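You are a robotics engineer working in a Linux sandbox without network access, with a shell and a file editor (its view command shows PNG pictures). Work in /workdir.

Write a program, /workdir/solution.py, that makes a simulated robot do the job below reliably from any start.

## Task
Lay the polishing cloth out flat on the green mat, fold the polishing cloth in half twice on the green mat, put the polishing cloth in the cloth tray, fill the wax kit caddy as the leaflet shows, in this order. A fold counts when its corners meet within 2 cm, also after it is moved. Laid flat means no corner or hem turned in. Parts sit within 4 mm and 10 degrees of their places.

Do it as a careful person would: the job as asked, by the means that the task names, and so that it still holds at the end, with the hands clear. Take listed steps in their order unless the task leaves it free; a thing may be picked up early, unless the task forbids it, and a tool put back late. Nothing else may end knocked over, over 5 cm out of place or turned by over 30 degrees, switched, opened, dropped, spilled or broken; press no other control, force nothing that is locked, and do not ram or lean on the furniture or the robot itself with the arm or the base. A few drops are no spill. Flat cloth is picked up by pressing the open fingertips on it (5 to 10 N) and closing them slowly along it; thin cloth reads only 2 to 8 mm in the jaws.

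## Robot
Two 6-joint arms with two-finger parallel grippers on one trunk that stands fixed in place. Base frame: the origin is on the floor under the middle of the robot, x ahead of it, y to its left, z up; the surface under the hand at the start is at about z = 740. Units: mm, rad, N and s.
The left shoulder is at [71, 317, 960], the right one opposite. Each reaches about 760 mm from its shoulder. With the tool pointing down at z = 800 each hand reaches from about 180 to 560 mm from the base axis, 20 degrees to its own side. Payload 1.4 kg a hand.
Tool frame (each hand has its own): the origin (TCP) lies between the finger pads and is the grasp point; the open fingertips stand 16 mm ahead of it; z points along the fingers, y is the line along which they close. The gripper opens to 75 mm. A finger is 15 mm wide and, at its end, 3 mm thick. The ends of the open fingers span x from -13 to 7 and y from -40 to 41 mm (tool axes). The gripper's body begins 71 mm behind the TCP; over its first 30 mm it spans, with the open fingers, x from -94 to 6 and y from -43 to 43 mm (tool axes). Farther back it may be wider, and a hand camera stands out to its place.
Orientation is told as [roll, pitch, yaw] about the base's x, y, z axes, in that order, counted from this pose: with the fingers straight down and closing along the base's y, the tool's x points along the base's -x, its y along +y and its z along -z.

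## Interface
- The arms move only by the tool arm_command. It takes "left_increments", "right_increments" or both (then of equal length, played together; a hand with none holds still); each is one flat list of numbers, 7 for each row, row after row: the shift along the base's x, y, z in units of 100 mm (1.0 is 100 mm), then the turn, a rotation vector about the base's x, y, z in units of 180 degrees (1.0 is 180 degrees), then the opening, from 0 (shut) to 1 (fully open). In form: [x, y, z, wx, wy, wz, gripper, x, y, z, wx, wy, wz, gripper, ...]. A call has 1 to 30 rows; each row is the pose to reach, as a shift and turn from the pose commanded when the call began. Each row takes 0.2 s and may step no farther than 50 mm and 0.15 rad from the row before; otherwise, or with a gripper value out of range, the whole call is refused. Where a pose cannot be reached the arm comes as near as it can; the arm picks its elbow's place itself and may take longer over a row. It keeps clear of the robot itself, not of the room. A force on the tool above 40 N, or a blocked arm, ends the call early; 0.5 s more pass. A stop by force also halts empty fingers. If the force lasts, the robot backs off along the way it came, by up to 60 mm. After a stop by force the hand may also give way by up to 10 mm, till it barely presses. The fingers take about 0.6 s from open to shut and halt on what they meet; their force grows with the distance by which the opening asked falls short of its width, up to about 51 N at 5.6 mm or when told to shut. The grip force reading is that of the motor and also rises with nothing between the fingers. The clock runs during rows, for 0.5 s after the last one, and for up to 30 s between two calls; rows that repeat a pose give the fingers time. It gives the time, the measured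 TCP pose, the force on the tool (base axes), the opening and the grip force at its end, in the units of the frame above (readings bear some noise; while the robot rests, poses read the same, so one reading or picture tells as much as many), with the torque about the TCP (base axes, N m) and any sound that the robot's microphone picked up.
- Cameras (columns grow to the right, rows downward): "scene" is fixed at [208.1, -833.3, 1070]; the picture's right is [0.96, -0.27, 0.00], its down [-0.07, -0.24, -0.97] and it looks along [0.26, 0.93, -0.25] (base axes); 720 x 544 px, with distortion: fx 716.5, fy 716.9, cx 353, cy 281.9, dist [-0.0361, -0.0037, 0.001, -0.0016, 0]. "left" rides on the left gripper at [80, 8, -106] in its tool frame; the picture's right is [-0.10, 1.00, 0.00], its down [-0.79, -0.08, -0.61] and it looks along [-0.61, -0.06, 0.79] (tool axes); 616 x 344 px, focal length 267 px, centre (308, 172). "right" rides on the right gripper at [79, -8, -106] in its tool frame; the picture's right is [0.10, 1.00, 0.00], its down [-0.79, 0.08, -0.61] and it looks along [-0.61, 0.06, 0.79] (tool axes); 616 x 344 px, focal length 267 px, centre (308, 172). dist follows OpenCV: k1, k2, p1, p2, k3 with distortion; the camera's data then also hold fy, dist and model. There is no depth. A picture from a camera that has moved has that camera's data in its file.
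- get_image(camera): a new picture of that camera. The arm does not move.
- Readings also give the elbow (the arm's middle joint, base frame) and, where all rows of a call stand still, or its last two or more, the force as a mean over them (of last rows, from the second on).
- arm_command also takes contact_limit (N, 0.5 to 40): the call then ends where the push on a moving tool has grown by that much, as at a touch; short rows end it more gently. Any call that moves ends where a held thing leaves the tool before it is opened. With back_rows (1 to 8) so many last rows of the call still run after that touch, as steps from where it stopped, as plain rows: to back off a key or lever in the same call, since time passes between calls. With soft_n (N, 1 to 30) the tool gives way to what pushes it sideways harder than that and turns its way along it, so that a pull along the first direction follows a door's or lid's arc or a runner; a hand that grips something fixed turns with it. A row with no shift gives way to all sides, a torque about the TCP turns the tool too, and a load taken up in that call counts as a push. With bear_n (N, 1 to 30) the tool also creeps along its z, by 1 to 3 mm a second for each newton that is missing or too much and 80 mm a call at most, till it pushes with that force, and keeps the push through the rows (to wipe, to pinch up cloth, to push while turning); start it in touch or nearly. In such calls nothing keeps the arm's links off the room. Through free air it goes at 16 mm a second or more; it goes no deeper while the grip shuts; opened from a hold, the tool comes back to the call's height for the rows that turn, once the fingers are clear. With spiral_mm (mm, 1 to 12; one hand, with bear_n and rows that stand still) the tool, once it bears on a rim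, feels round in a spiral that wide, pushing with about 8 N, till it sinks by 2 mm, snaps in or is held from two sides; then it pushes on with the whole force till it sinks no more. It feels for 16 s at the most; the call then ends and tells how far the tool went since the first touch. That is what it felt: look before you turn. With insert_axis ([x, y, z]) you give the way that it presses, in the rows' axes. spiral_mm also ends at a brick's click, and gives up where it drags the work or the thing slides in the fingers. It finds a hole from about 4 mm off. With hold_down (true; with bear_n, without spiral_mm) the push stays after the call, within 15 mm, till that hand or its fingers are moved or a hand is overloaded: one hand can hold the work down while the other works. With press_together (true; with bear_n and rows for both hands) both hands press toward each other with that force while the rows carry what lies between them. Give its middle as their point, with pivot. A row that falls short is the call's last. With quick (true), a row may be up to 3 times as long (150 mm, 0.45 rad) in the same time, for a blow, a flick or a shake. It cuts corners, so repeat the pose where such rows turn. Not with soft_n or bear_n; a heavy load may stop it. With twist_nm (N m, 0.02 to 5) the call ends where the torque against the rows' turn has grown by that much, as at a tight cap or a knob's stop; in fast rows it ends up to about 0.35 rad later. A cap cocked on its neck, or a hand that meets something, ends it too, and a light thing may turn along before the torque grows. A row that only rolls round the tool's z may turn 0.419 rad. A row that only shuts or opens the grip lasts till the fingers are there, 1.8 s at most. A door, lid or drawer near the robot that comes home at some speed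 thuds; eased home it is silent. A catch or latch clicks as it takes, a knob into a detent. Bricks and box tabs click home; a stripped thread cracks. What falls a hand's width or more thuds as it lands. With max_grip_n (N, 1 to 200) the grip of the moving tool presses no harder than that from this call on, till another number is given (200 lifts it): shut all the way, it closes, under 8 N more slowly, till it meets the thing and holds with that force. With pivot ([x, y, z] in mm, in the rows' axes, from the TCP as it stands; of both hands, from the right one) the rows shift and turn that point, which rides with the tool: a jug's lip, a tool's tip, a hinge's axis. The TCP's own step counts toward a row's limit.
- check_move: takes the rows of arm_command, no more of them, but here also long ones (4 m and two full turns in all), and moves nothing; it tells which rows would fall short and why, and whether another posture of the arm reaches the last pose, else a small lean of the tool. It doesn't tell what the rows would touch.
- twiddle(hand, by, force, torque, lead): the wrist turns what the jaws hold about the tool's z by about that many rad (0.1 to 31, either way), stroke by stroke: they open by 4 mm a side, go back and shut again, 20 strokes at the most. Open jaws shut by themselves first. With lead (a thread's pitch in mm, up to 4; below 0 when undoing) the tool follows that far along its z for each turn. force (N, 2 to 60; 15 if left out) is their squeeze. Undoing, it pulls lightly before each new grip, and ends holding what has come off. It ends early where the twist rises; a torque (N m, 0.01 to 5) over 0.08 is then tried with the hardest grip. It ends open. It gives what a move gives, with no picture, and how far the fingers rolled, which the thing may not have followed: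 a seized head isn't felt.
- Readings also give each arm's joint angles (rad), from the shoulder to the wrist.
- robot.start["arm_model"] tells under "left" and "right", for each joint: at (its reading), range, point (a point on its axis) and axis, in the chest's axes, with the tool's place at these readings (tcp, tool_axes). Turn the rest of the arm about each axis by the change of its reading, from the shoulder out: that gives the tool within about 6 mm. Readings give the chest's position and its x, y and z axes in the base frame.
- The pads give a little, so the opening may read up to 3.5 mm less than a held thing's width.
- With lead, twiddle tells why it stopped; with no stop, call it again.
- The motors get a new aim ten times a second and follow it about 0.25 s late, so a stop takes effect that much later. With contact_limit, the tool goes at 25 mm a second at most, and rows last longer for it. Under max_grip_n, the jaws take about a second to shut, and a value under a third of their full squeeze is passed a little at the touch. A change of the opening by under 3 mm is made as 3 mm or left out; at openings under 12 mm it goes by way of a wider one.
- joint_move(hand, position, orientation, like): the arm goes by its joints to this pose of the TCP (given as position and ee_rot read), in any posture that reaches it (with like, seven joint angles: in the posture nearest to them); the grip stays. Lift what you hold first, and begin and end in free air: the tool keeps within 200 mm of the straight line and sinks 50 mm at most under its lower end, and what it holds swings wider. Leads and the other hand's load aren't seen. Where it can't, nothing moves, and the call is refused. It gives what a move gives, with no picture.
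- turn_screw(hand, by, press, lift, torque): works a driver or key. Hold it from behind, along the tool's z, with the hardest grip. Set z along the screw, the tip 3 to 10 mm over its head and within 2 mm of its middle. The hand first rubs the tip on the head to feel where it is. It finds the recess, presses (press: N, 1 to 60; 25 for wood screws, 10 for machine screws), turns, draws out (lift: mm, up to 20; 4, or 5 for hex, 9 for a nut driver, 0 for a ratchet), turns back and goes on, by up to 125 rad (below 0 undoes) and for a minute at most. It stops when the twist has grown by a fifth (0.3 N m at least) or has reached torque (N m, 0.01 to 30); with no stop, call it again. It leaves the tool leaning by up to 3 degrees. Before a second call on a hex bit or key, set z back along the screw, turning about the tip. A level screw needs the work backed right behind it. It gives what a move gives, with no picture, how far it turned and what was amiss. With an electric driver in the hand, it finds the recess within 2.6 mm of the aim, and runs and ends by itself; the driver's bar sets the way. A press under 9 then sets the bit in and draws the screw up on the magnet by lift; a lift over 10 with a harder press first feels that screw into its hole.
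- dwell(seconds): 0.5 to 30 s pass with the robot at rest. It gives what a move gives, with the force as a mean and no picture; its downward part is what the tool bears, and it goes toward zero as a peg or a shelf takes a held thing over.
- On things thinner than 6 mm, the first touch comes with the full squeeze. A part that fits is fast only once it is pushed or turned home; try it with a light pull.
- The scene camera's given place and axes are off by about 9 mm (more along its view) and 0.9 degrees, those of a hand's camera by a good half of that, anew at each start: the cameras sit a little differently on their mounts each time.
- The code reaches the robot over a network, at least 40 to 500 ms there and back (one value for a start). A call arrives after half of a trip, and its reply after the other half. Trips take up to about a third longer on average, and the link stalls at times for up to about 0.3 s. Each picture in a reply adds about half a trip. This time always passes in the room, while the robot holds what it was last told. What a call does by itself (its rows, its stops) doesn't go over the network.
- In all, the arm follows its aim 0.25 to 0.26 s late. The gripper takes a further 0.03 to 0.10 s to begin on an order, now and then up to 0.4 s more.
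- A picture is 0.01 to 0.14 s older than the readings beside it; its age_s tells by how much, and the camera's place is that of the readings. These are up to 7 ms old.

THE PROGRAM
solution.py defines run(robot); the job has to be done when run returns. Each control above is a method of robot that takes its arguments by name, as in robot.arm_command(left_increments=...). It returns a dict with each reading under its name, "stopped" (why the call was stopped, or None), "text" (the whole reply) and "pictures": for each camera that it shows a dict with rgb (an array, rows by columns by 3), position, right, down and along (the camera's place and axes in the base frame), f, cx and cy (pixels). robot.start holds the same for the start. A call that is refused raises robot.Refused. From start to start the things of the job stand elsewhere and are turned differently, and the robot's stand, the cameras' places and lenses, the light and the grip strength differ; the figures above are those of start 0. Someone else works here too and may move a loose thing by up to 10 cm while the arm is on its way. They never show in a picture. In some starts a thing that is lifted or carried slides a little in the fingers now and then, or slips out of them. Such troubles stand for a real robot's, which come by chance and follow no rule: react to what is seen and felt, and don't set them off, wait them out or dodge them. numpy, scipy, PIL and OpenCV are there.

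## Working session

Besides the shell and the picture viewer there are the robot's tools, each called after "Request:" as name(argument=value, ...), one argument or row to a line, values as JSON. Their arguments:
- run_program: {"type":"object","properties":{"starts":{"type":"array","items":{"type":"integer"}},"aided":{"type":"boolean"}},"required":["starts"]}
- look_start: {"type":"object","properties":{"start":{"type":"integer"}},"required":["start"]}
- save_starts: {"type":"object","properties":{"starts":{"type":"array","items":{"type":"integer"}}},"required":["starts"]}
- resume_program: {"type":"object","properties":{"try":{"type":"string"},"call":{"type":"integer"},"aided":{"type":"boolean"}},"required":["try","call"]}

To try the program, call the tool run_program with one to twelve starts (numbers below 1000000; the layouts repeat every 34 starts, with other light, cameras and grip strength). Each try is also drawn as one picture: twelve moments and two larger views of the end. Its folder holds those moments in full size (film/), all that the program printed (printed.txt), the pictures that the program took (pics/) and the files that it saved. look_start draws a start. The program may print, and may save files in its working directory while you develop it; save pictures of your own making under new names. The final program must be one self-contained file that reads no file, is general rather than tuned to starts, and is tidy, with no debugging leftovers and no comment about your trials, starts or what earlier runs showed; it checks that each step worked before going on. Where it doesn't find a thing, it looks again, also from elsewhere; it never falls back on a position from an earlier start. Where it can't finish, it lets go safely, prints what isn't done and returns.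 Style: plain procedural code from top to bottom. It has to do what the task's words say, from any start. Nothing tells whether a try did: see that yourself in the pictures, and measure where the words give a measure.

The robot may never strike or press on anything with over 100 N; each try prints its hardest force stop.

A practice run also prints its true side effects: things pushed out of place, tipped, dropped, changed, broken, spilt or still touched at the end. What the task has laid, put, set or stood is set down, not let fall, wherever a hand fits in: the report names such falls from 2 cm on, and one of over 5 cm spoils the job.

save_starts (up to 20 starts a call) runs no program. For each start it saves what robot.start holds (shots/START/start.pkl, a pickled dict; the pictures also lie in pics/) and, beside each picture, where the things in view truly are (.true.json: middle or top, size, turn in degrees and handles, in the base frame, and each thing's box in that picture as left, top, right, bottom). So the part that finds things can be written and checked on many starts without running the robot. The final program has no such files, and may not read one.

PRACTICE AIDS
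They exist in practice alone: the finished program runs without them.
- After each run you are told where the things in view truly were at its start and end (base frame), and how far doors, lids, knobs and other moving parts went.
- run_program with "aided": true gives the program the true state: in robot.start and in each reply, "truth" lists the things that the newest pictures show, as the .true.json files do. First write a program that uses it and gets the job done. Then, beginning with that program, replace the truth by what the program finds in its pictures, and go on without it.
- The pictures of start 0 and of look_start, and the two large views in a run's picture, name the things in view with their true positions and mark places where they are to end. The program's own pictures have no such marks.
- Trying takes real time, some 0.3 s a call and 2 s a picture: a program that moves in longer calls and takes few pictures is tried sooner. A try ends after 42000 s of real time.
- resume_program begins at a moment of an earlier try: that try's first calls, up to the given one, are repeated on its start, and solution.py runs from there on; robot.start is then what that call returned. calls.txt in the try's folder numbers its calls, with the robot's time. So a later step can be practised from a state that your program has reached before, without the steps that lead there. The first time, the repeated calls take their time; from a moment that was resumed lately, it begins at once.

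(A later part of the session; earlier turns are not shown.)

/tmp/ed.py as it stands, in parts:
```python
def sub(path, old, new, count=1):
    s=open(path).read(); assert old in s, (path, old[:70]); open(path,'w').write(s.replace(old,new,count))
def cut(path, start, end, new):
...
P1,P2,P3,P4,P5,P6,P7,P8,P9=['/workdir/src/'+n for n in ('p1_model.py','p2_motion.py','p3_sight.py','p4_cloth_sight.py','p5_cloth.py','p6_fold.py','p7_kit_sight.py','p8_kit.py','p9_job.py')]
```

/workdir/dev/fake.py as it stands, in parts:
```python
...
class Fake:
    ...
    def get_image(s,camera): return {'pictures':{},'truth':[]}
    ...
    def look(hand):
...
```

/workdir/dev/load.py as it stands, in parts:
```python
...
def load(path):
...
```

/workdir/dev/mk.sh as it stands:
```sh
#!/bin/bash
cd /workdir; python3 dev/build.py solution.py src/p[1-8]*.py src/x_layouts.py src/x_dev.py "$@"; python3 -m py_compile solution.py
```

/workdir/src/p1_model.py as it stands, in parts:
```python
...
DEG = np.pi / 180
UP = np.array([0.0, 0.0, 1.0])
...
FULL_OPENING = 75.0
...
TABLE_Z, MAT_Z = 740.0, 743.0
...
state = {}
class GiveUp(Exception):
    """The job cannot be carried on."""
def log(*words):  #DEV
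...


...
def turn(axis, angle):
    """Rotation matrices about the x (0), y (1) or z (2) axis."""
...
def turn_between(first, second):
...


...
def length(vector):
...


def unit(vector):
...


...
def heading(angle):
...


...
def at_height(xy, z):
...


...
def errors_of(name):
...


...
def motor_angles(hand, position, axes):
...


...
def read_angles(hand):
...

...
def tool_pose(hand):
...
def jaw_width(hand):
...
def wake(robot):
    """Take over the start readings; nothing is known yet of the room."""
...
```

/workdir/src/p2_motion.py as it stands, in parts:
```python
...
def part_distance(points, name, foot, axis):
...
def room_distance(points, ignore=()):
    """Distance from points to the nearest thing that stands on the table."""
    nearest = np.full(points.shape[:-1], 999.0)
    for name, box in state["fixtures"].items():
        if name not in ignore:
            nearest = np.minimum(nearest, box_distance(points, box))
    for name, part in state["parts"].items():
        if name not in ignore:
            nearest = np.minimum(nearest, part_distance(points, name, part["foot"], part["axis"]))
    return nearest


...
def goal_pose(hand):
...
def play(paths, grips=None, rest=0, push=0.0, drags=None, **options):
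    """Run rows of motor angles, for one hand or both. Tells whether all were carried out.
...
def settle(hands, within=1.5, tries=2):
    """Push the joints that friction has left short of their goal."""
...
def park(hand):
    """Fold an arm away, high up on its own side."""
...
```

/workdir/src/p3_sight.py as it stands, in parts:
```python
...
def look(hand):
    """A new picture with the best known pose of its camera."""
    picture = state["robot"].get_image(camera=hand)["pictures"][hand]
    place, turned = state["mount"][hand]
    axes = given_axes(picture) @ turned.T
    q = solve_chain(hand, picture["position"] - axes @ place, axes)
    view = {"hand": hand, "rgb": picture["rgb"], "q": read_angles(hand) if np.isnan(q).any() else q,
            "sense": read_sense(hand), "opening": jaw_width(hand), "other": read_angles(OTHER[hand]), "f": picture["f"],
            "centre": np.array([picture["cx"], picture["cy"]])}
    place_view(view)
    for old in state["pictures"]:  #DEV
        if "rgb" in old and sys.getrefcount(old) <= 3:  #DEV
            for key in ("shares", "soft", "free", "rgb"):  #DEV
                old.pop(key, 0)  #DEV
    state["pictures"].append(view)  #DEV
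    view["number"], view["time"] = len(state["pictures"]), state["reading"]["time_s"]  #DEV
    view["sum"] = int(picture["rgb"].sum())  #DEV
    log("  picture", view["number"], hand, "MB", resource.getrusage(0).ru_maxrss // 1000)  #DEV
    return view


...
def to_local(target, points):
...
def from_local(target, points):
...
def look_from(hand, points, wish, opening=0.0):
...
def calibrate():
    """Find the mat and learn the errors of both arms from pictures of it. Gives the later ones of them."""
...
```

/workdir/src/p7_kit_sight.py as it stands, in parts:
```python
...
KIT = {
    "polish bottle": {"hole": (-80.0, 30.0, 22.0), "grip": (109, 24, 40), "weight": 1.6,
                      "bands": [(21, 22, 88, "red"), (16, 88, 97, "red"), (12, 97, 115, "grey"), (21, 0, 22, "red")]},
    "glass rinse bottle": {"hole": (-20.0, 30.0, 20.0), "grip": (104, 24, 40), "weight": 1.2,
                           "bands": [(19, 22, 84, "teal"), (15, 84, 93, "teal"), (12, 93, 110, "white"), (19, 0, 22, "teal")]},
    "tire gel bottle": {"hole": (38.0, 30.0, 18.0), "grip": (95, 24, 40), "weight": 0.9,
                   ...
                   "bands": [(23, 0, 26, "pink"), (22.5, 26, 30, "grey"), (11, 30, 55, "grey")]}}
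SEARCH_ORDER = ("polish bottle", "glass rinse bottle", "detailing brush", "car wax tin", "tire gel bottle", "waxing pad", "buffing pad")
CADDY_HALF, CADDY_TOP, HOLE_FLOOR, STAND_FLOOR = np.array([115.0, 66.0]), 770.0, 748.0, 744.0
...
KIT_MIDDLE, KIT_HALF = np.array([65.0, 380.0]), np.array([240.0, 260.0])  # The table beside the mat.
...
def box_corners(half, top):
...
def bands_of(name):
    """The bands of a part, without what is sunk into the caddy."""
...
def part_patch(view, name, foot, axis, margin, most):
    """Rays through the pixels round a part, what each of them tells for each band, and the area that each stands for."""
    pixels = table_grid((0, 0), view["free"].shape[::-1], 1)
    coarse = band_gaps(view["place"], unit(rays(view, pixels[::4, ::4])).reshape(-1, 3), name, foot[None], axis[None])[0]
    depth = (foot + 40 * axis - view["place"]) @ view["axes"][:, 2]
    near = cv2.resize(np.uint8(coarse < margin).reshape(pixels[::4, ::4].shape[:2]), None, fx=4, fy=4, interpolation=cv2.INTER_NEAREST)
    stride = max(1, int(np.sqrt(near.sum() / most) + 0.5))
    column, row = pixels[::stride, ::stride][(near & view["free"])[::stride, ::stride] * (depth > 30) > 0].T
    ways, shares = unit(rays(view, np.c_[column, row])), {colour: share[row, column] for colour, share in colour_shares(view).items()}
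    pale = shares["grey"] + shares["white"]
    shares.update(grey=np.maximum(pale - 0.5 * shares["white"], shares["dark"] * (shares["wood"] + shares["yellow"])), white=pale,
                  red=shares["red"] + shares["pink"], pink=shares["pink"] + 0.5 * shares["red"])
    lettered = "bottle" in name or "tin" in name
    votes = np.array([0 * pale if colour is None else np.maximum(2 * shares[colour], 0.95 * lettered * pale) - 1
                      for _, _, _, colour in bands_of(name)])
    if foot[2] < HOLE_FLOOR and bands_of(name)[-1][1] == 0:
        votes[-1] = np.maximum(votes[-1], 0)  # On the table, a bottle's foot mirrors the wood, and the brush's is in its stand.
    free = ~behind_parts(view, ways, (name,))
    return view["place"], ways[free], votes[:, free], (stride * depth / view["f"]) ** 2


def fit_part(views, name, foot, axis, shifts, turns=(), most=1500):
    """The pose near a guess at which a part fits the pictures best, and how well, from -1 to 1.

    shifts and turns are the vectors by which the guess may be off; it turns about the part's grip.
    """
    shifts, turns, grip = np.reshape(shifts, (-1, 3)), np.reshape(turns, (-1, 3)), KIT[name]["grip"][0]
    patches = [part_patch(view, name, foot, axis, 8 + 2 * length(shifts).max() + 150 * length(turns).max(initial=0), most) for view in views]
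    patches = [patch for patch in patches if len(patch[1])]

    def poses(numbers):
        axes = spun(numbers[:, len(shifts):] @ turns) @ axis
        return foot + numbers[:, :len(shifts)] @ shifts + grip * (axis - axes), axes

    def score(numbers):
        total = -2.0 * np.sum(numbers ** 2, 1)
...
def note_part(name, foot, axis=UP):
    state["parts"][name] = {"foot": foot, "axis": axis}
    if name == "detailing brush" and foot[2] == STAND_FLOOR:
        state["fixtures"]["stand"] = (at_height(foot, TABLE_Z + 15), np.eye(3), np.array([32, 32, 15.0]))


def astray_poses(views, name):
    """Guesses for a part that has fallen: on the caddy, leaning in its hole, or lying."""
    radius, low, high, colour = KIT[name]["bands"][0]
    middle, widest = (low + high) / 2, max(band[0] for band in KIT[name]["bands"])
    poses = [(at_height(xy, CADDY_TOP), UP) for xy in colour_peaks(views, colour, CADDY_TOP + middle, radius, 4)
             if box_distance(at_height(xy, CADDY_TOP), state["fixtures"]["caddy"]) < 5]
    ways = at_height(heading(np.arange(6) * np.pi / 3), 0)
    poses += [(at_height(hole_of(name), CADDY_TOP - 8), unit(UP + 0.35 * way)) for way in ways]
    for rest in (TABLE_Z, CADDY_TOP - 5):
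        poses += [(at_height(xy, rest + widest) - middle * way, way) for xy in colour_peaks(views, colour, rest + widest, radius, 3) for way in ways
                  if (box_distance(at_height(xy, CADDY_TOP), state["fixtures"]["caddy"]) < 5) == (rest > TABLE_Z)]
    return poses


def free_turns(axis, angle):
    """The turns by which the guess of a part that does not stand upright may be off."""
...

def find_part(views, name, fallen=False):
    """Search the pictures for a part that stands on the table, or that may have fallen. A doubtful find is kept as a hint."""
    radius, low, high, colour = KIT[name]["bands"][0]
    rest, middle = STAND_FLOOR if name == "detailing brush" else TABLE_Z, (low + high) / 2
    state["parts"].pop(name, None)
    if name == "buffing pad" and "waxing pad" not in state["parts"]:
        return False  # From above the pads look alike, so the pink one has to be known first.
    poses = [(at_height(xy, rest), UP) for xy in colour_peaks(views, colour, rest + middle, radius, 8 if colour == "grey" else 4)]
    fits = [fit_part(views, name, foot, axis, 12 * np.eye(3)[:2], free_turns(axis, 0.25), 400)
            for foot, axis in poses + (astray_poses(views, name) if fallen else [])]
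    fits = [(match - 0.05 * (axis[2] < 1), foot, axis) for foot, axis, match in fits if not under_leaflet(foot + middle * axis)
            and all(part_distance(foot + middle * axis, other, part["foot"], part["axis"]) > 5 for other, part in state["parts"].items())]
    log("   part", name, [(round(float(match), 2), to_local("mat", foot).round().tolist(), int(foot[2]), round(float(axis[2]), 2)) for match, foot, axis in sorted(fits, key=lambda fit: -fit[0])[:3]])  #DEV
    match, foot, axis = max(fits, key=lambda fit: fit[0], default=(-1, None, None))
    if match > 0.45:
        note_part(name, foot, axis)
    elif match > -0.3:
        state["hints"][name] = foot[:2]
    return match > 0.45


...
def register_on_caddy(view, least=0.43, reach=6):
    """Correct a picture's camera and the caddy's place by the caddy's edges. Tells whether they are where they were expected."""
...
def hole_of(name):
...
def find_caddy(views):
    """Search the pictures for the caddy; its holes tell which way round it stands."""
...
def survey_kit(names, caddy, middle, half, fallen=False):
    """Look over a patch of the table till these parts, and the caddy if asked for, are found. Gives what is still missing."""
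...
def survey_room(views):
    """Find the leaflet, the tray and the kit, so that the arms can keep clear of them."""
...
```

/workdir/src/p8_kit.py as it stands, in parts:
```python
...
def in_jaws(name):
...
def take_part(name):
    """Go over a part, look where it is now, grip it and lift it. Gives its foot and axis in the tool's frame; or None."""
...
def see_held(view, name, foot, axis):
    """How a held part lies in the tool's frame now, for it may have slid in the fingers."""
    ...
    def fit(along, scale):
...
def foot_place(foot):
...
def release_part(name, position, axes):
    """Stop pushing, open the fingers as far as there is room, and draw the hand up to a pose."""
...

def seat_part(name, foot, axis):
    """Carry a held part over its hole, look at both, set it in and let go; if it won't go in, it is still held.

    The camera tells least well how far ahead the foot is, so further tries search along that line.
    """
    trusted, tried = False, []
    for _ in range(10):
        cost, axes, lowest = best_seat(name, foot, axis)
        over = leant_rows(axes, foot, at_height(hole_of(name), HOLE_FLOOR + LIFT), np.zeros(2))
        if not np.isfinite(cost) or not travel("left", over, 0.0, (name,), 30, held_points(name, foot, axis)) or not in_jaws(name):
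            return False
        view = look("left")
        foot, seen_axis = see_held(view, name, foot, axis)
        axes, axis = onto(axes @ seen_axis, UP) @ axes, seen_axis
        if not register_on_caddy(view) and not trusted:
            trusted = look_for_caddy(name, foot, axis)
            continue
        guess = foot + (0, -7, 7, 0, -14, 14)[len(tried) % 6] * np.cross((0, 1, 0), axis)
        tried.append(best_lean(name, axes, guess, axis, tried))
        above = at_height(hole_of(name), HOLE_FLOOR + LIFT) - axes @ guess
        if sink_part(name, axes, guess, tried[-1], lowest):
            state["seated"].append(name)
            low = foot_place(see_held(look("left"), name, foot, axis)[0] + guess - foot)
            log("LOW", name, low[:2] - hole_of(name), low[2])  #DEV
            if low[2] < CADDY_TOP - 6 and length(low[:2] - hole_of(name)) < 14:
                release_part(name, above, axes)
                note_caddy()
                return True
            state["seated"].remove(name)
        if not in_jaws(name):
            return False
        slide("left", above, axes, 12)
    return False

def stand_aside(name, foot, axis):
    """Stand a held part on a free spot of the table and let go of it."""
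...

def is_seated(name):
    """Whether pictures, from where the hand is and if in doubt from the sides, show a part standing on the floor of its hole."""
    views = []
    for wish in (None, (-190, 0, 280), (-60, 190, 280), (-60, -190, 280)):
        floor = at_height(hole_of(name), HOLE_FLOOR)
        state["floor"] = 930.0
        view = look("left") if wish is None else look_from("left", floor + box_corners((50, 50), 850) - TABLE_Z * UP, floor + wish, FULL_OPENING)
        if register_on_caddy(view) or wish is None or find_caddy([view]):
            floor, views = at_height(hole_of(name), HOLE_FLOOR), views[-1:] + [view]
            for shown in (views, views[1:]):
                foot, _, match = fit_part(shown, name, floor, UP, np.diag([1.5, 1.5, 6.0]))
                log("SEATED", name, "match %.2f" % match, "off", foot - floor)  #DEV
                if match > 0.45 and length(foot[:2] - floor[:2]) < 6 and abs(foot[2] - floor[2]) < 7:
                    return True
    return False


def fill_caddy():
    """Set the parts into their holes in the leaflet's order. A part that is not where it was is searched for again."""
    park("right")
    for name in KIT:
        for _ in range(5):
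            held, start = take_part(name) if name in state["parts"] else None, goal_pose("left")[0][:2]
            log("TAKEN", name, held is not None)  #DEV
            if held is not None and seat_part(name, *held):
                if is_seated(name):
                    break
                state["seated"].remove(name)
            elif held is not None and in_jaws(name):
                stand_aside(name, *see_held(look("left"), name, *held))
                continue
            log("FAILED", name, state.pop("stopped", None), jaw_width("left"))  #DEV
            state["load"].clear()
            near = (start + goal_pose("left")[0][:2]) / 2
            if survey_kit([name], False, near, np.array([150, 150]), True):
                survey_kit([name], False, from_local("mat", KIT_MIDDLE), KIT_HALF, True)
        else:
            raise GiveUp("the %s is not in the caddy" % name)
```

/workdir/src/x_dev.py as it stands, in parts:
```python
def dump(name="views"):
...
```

```bash
cd /workdir; cat /tmp/ed.py; mkdir -p dev/old/run_035 && cp src/p*.py dev/old/run_035/; cat > /tmp/e1.py <<'EOF'
exec(open('/tmp/ed.py').read())
sub(P7,'''def fit_part(views, name, foot, axis, shifts, turns=(), most=1500):
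    """The pose near a guess at which a part fits the pictures best, and how well, from -1 to 1.

    shifts and turns are the vectors by which the guess may be off; it turns about the part's grip.
    """
    shifts, turns, grip = np.reshape(shifts, (-1, 3)), np.reshape(turns, (-1, 3)), KIT[name]["grip"][0]
''','''def fit_part(views, name, foot, axis, shifts, turns=(), most=1500, pivot=None):
    """The pose near a guess at which a part fits the pictures best, and how well, from -1 to 1.

    shifts and turns are the vectors by which the guess may be off; it turns about the part's grip, or about the pivot's height.
    """
    shifts, turns, pivot = np.reshape(shifts, (-1, 3)), np.reshape(turns, (-1, 3)), pivot or KIT[name]["grip"][0]
''')
sub(P7,"@ shifts + grip * (axis - axes), axes","@ shifts + pivot * (axis - axes), axes")
sub(P7,'''    if foot[2] < HOLE_FLOOR and bands_of(name)[-1][1] == 0:
        votes[-1] = np.maximum(votes[-1], 0)  # On the table, a bottle's foot mirrors the wood, and the brush's is in its stand.''',
'''    if foot[2] < HOLE_FLOOR + 3 and bands_of(name)[-1][1] == 0:
        votes[-1] = np.maximum(votes[-1], 0)  # On the table, a bottle's foot mirrors the wood, and the brush's is in a hole.''')
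sub(P7,'''def find_part(views, name, fallen=False):''','''def find_leaning_brush(views):
    """The brush's foot is so narrow that it can topple in its hole. Tells whether the pictures show it so."""
    axes = unit(UP + 0.45 * at_height(heading(np.arange(8) * np.pi / 4), 0))
    foot, axis, match = max((fit_part(views, BRUSH, at_height(hole_of(BRUSH), HOLE_FLOOR + 8) - 8 * axis, axis, 1.5 * np.eye(3)[:2],
                                      free_turns(axis, 0.09), 500, 8) for axis in axes), key=lambda fit: fit[2])
    log("   leaning brush", "match %.2f" % match, "lean %.1f" % (np.arccos(axis[2]) / DEG), to_local("caddy", foot + 62.5 * axis) - KIT[BRUSH]["hole"][:2])  #DEV
    if match > 0.45 and axis[2] < np.cos(10 * DEG):
        note_part(BRUSH, foot, axis)
        return True
    return False


def find_part(views, name, fallen=False):''')
sub(P7,'''    if name == "buffing pad" and "waxing pad" not in state["parts"]:''','''    if name == BRUSH and fallen and find_leaning_brush(views):
        return True
    if name == "buffing pad" and "waxing pad" not in state["parts"]:''')
s=open(P7).read()
s=s.replace('name == "detailing brush"','name == BRUSH').replace('''SEARCH_ORDER = ("polish bottle", "glass rinse bottle", "detailing brush",''','''BRUSH = "detailing brush"
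SEARCH_ORDER = ("polish bottle", "glass rinse bottle", BRUSH,''')
open(P7,'w').write(s)
sub(P2,'''            nearest = np.minimum(nearest, part_distance(points, name, part["foot"], part["axis"]))''',
'''            wary = 4 * (name == BRUSH and name in state["seated"])
            nearest = np.minimum(nearest, part_distance(points, name, part["foot"], part["axis"]) - wary)''')
sub(P8,'''            low = foot_place(see_held(look("left"), name, foot, axis)[0] + guess - foot)
            log("LOW", name, low[:2] - hole_of(name), low[2])  #DEV
            if low[2] < CADDY_TOP - 6 and length(low[:2] - hole_of(name)) < 14:
                release_part(name, above, axes)''','''            view = look("left")
            low = foot_place(see_held(view, name, foot, axis)[0] + guess - foot)
            log("LOW", name, low[:2] - hole_of(name), low[2])  #DEV
            if low[2] < max(CADDY_TOP - 6, lowest + 4) and length(low[:2] - hole_of(name)) < 14:
                if name == BRUSH:
                    balance_brush(view, axes, foot + KIT[name]["grip"][0] * axis)
                release_part(name, above, axes)''')
sub(P8,'''def seat_part(name, foot, axis):''','''def balance_brush(view, axes, grip):
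    """Bring the point at which the brush is held right over its hole, so that it stays upright on its narrow foot."""
    register_on_caddy(view)
    log("BALANCE off", to_local("caddy", foot_place(grip)) - KIT[BRUSH]["hole"][:2], "z", foot_place(grip)[2], "turn", turn_between(axes, tool_pose("left")[1]) / DEG)  #DEV
    over = at_height(hole_of(BRUSH), foot_place(grip)[2] - 0.5)
    play({"left": np.linspace(read_angles("left"), motor_angles("left", over - axes @ grip, axes), 4)[1:]})
    settle(["left"], 1.0, 3)
    log("BALANCE then", to_local("caddy", foot_place(grip)) - KIT[BRUSH]["hole"][:2], "z", foot_place(grip)[2], "turn", turn_between(axes, tool_pose("left")[1]) / DEG)  #DEV
    look("left")  #DEV


def seat_part(name, foot, axis):''')
cut(P8,'def is_seated(name):',None,'''def is_seated(name):
    """Whether pictures, from where the hand is and if in doubt from the sides, show a part upright on the floor of its hole.

    If not, the part no longer counts as seated, and its place is known only if it is the brush and has merely toppled.
    """
    views = []
    for wish in (None, (-190, 0, 280), (-60, 190, 280), (-60, -190, 280)):
        floor = at_height(hole_of(name), HOLE_FLOOR)
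        state["floor"] = 930.0
        view = look("left") if wish is None else look_from("left", floor + box_corners((50, 50), 850) - TABLE_Z * UP, floor + wish, FULL_OPENING)
        if register_on_caddy(view) or wish is None or find_caddy([view]):
            floor, views = at_height(hole_of(name), HOLE_FLOOR), views[-1:] + [view]
            for shown in (views, views[1:]):
                foot, _, match = fit_part(shown, name, floor, UP, np.diag([1.5, 1.5, 6.0]))
                log("SEATED", name, "match %.2f" % match, "off", foot - floor)  #DEV
                if match > 0.45 and length(foot[:2] - floor[:2]) < 6 and abs(foot[2] - floor[2]) < 7:
                    return True
            if name == BRUSH and len(views) > 1 and find_leaning_brush(views):
                break
    else:
        del state["parts"][name]
    state["seated"].remove(name)
    return False


def put_in(name):
    """Set one part into its hole. If it is not where it was, it is searched for again."""
    near = from_local("mat", KIT_MIDDLE)
    for _ in range(7):
        if name not in state["parts"] and survey_kit([name], False, near, np.array([150, 150]), True):
            if survey_kit([name], False, from_local("mat", KIT_MIDDLE), KIT_HALF, True):
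                continue
        near, held = state["parts"][name]["foot"][:2], take_part(name)
        log("TAKEN", name, held is not None)  #DEV
        if held is not None and seat_part(name, *held):
            if is_seated(name):
                return
            near = hole_of(name)
        elif held is not None and in_jaws(name):
            stand_aside(name, *see_held(look("left"), name, *held))
        else:
            log("FAILED", name, state.pop("stopped", None), jaw_width("left"))  #DEV
            state["load"].clear()
            del state["parts"][name]
            near = (near + goal_pose("left")[0][:2]) / 2
    raise GiveUp("the %s is not in the caddy" % name)


def fill_caddy():
    """Set the parts into their holes in the leaflet's order; the brush is looked at again at the end, as it topples easily."""
    park("right")
    for name in KIT:
        put_in(name)
    if not is_seated(BRUSH):
        put_in(BRUSH)
''')
sub(P3,'''    picture = state["robot"].get_image(camera=hand)["pictures"][hand]
''','''    picture = state["robot"].get_image(camera=hand)["pictures"][hand]
''')
EOF
python3 - <<'EOF'
print(open('/tmp/ed.py').read())
EOF
```

```text
def sub(path, old, new, count=1):
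    s=open(path).read(); assert old in s, (path, old[:70]); open(path,'w').write(s.replace(old,new,count))
def cut(path, start, end, new):
    s=open(path).read(); i=s.index(start); j=len(s) if end is None else s.index(end,i+1); open(path,'w').write(s[:i]+new+s[j:])
P1,P2,P3,P4,P5,P6,P7,P8,P9=['/workdir/src/'+n for n in ('p1_model.py','p2_motion.py','p3_sight.py','p4_cloth_sight.py','p5_cloth.py','p6_fold.py','p7_kit_sight.py','p8_kit.py','p9_job.py')]
def sub(path, old, new, count=1):
    s=open(path).read(); assert old in s, (path, old[:70]); open(path,'w').write(s.replace(old,new,count))
def cut(path, start, end, new):
    s=open(path).read(); i=s.index(start); j=len(s) if end is None else s.index(end,i+1); open(path,'w').write(s[:i]+new+s[j:])
P1,P2,P3,P4,P5,P6,P7,P8,P9=['/workdir/src/'+n for n in ('p1_model.py','p2_motion.py','p3_sight.py','p4_cloth_sight.py','p5_cloth.py','p6_fold.py','p7_kit_sight.py','p8_kit.py','p9_job.py')]
```

```bash
cd /workdir; cat >> /tmp/e1.py <<'EOF'
sub(P3,'''    picture = state["robot"].get_image(camera=hand)["pictures"][hand]
''','''    picture = state["robot"].get_image(camera=hand)
    state["truth"] = picture.get("truth", [])  #DEV
    picture = picture["pictures"][hand]
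''')
sub(P3,'''    log("  picture", view["number"], hand, "MB", resource.getrusage(0).ru_maxrss // 1000)  #DEV
''','''    log("  picture", view["number"], hand, "MB", resource.getrusage(0).ru_maxrss // 1000, watched())  #DEV
''')
sub(P7,'''    ways = at_height(heading(np.arange(6) * np.pi / 3), 0)
    poses += [(at_height(hole_of(name), CADDY_TOP - 8), unit(UP + 0.35 * way)) for way in ways]
''','''    ways = at_height(heading(np.arange(6) * np.pi / 3), 0)
    poses += [(at_height(hole_of(name), HOLE_FLOOR), UP)]
    poses += [(at_height(hole_of(name), CADDY_TOP - 8), unit(UP + 0.35 * way)) for way in ways if name != BRUSH]
''')
sub(P7,'"""Guesses for a part that has fallen: on the caddy, leaning in its hole, or lying."""','"""Guesses for a part that has fallen: on the caddy, in its hole, jammed in its mouth, or lying."""')
open('/workdir/src/x_dev.py','a').write('''

def watched():
    things = {t["name"]: t for t in state.get("truth", [])}
    if "wax kit caddy" in things:
        state["true caddy"] = things["wax kit caddy"]
    if BRUSH in things and "true caddy" in state:
        c, b = state["true caddy"], things[BRUSH]
        local = (np.array(b["centre"][:2]) - c["centre"][:2]) @ turn(2, c["yaw"] * DEG)[:2, :2]
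        local = min((local, -local), key=lambda v: length(v - (88, 30))) - (88, 30)
        if length(local) < 40:
            return "BRUSH", local.round(1).tolist(), b["foot_top_z"], "tilt", b["tilt"]
    return ""
''')
EOF
python3 /tmp/e1.py; cat > dev/e23.py <<'EOF'
def run(robot):
    wake(robot)
    try:
        views = calibrate()
        state["fixtures"]["heap"] = (at_height(errors_of("mat"), 775), np.eye(3), np.array([110, 130, 35.0]))
        survey_room(views)
        put_in("tire gel bottle")
        put_in(BRUSH)
        for _ in range(2):
            log("AGAIN")
            state["seated"].remove(BRUSH)
            put_in(BRUSH)
        park("left")
    except GiveUp as e:
        log("GIVEUP", e)
        print(e)
    except Exception:
        import traceback
        log("CRASH", traceback.format_exc())
    finally:
        dump()
EOF
cd dev; ./mk.sh dev/e23.py; cat > t42.py <<'EOF'
from load import *
S.log=lambda *w: print('   ',*w)
for s,ns in ((96,(41,42,43,44)),(79,(40,41,42)),(87,(48,49,50)),(97,(37,38,39)),(68,None)):
    V=load(f'035_start{s}')
    import re
    txt=open(f'/workdir/runs/035_start{s}/log.txt').read().split('LOW detailing')[1]
    ns=[int(n) for n in re.findall(r'picture (\d+)',txt)][:4]
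    state['parts'].pop(BRUSH,0); state['seated']=[n for n in state['seated'] if n!=BRUSH]
    print(s,ns)
    for a,b in zip(ns,ns[1:]):
        t=time.time(); state['parts'].pop(BRUSH,0); print(find_leaning_brush([V[a-1],V[b-1]]),'%.1fs'%(time.time()-t))
EOF
python3 t42.py; python3 t27.py 0 3 29 2 11 2>&1 | cut -c1-330
```

```text
96 [40, 41, 42, 43]
       leaning brush match 0.77 lean 28.1 [-18.3 -14.3]
True 0.6s
       leaning brush match 0.74 lean 27.6 [-18. -14.]
True 0.4s
       leaning brush match 0.76 lean 42.8 [-34.  -11.9]
True 0.4s
79 [39, 40, 41, 42]
       leaning brush match 0.31 lean 28.0 [14.4 14.5]
False 0.6s
       leaning brush match 0.65 lean 28.8 [14.9 19. ]
True 0.4s
       leaning brush match 0.77 lean 26.0 [16.  15.9]
True 0.5s
87 [47, 48, 49, 50]
       leaning brush match 0.68 lean 27.5 [ 15.9 -12.6]
True 0.4s
       leaning brush match 0.80 lean 31.5 [ 21.3 -14.3]
True 0.3s
       leaning brush match 0.88 lean 28.7 [ 17.7 -16.5]
True 0.3s
97 [36, 37, 38, 39]
       leaning brush match 0.74 lean 24.5 [-13.3  15.5]
True 0.5s
       leaning brush match 0.81 lean 29.7 [-16.1  15.4]
True 0.4s
       leaning brush match 0.84 lean 39.8 [-39.1  -3.5]
True 0.4s
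68 [53, 54, 55, 56]
       leaning brush match 0.00 lean 32.4 [-17.6  23. ]
False 0.6s
       leaning brush match 0.65 lean 31.4 [-17.9  13.4]
True 0.5s
       leaning brush match 0.73 lean 28.2 [-18.7  13.6]
True 0.5s
0 pol 0.4 t21 g69/77 L11,11 z741 | gla 1.6 t28 g21/27 L11,11 z739 | tir 3.1 t42 g19/14 L12,12 z736 | det 5.8 t56 g50/23 L20,20 z732 | car 7.2 t21 g83/4 L11,11 z741 | buf 3.6 t42 g56/14 L11,11 z737 | wax 103.6 t56 g21/-4 L11,11 z762 DROP15 9s
3 pol 5.9 t56 g14/61 L11,11 z736 | gla 0.6 t21 g63/20 L11,11 z741 | tir 1.3 t28 g60/15 L12,12 z739 | det 2.9 t42 g77/23 L20,20 z736 | car 3.2 t21 g29/10 L11,11 z741 | buf 10.6 t35 g28/6 L11,8 z756 DROP8 | wax 54.5 t42 g45/-1 L11,11 z762 DROP15 8s
29 pol 0.4 t21 g67/77 L11,11 z741 | gla 1.0 t28 g92/18 L11,11 z740 | tir 1.9 t35 g80/17 L12,12 z738 | det 5.9 t56 g77/19 L20,20 z733 | car 6.5 t28 g39/6 L11,11 z739 | buf 12.4 t35 g34/4 L11,8 z756 DROP8 | wax 56.0 t49 g39/-2 L11,11 z762 DROP15 9s
2 pol 2.9 t42 g43/76 L11,11 z736 | gla 1.0 t28 g44/34 L11,11 z740 | tir 0.1 t14 g54/31 L12,12 z743 | det 0.4 t21 g78/34 L20,20 z743 | car 7.5 t42 g16/9 L11,11 z738 | buf 0.7 t21 g57/16 L11,11 z742 | wax 0.1 t7 g18/16 L11,11 z744 9s
11 pol 1.0 t28 g26/54 L11,11 z740 | gla 0.7 t21 g79/21 L11,11 z741 | tir 0.4 t21 g55/20 L12,12 z741 | det 1.3 t28 g78/19 L20,20 z740 | car 22.8 t35 g25/2 L11,8 z762 DROP15 | buf 6.5 t28 g72/5 L11,11 z739 | wax 22.3 t28 g86/1 L11,8 z739 9s
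```

```bash
cd /workdir; cat > /tmp/e2.py <<'EOF'
exec(open('/tmp/ed.py').read())
cut(P7,'''    axes = unit(UP + 0.45 * at_height''','''    log("   leaning brush"''','''    fits = [fit_part(views, BRUSH, at_height(hole_of(BRUSH), HOLE_FLOOR + 8) - 8 * axis, axis, 1.5 * np.eye(3)[:2], free_turns(axis, 0.07), 500, 8)
            for axis in unit(UP + 0.47 * at_height(heading(np.arange(10) * np.pi / 5), 0))]
    foot, axis, match = max(fits, key=lambda fit: fit[2] - (fit[1][2] < np.cos(33 * DEG)))
''')
sub(P7,"    if match > 0.45 and axis[2] < np.cos(10 * DEG):","    if match > 0.45 and np.cos(33 * DEG) < axis[2] < np.cos(10 * DEG):")
EOF
python3 /tmp/e2.py; cd dev; ./mk.sh dev/e23.py; python3 t42.py | grep leaning
```

```text
       leaning brush match 0.80 lean 28.2 [-19.5 -12.8]
       leaning brush match 0.65 lean 26.7 [-15.5 -16.6]
       leaning brush match 0.71 lean 26.1 [-13.5 -15.8]
       leaning brush match 0.22 lean 30.6 [19.3 16.9]
       leaning brush match 0.64 lean 28.8 [14.4 19.7]
       leaning brush match 0.77 lean 25.4 [15.  16.1]
       leaning brush match 0.57 lean 27.5 [ 16.2 -12.2]
       leaning brush match 0.79 lean 27.6 [ 19.1 -15. ]
       leaning brush match 0.90 lean 28.4 [ 17.6 -16.6]
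       leaning brush match 0.69 lean 25.5 [-15.6  14.2]
       leaning brush match 0.78 lean 26.5 [-14.1  18.4]
       leaning brush match 0.83 lean 28.6 [-22.   12.2]
       leaning brush match 0.00 lean 32.3 [-17.4  24.2]
       leaning brush match 0.63 lean 29.7 [-18.  12.]
       leaning brush match 0.75 lean 28.3 [-17.9  13.4]
```

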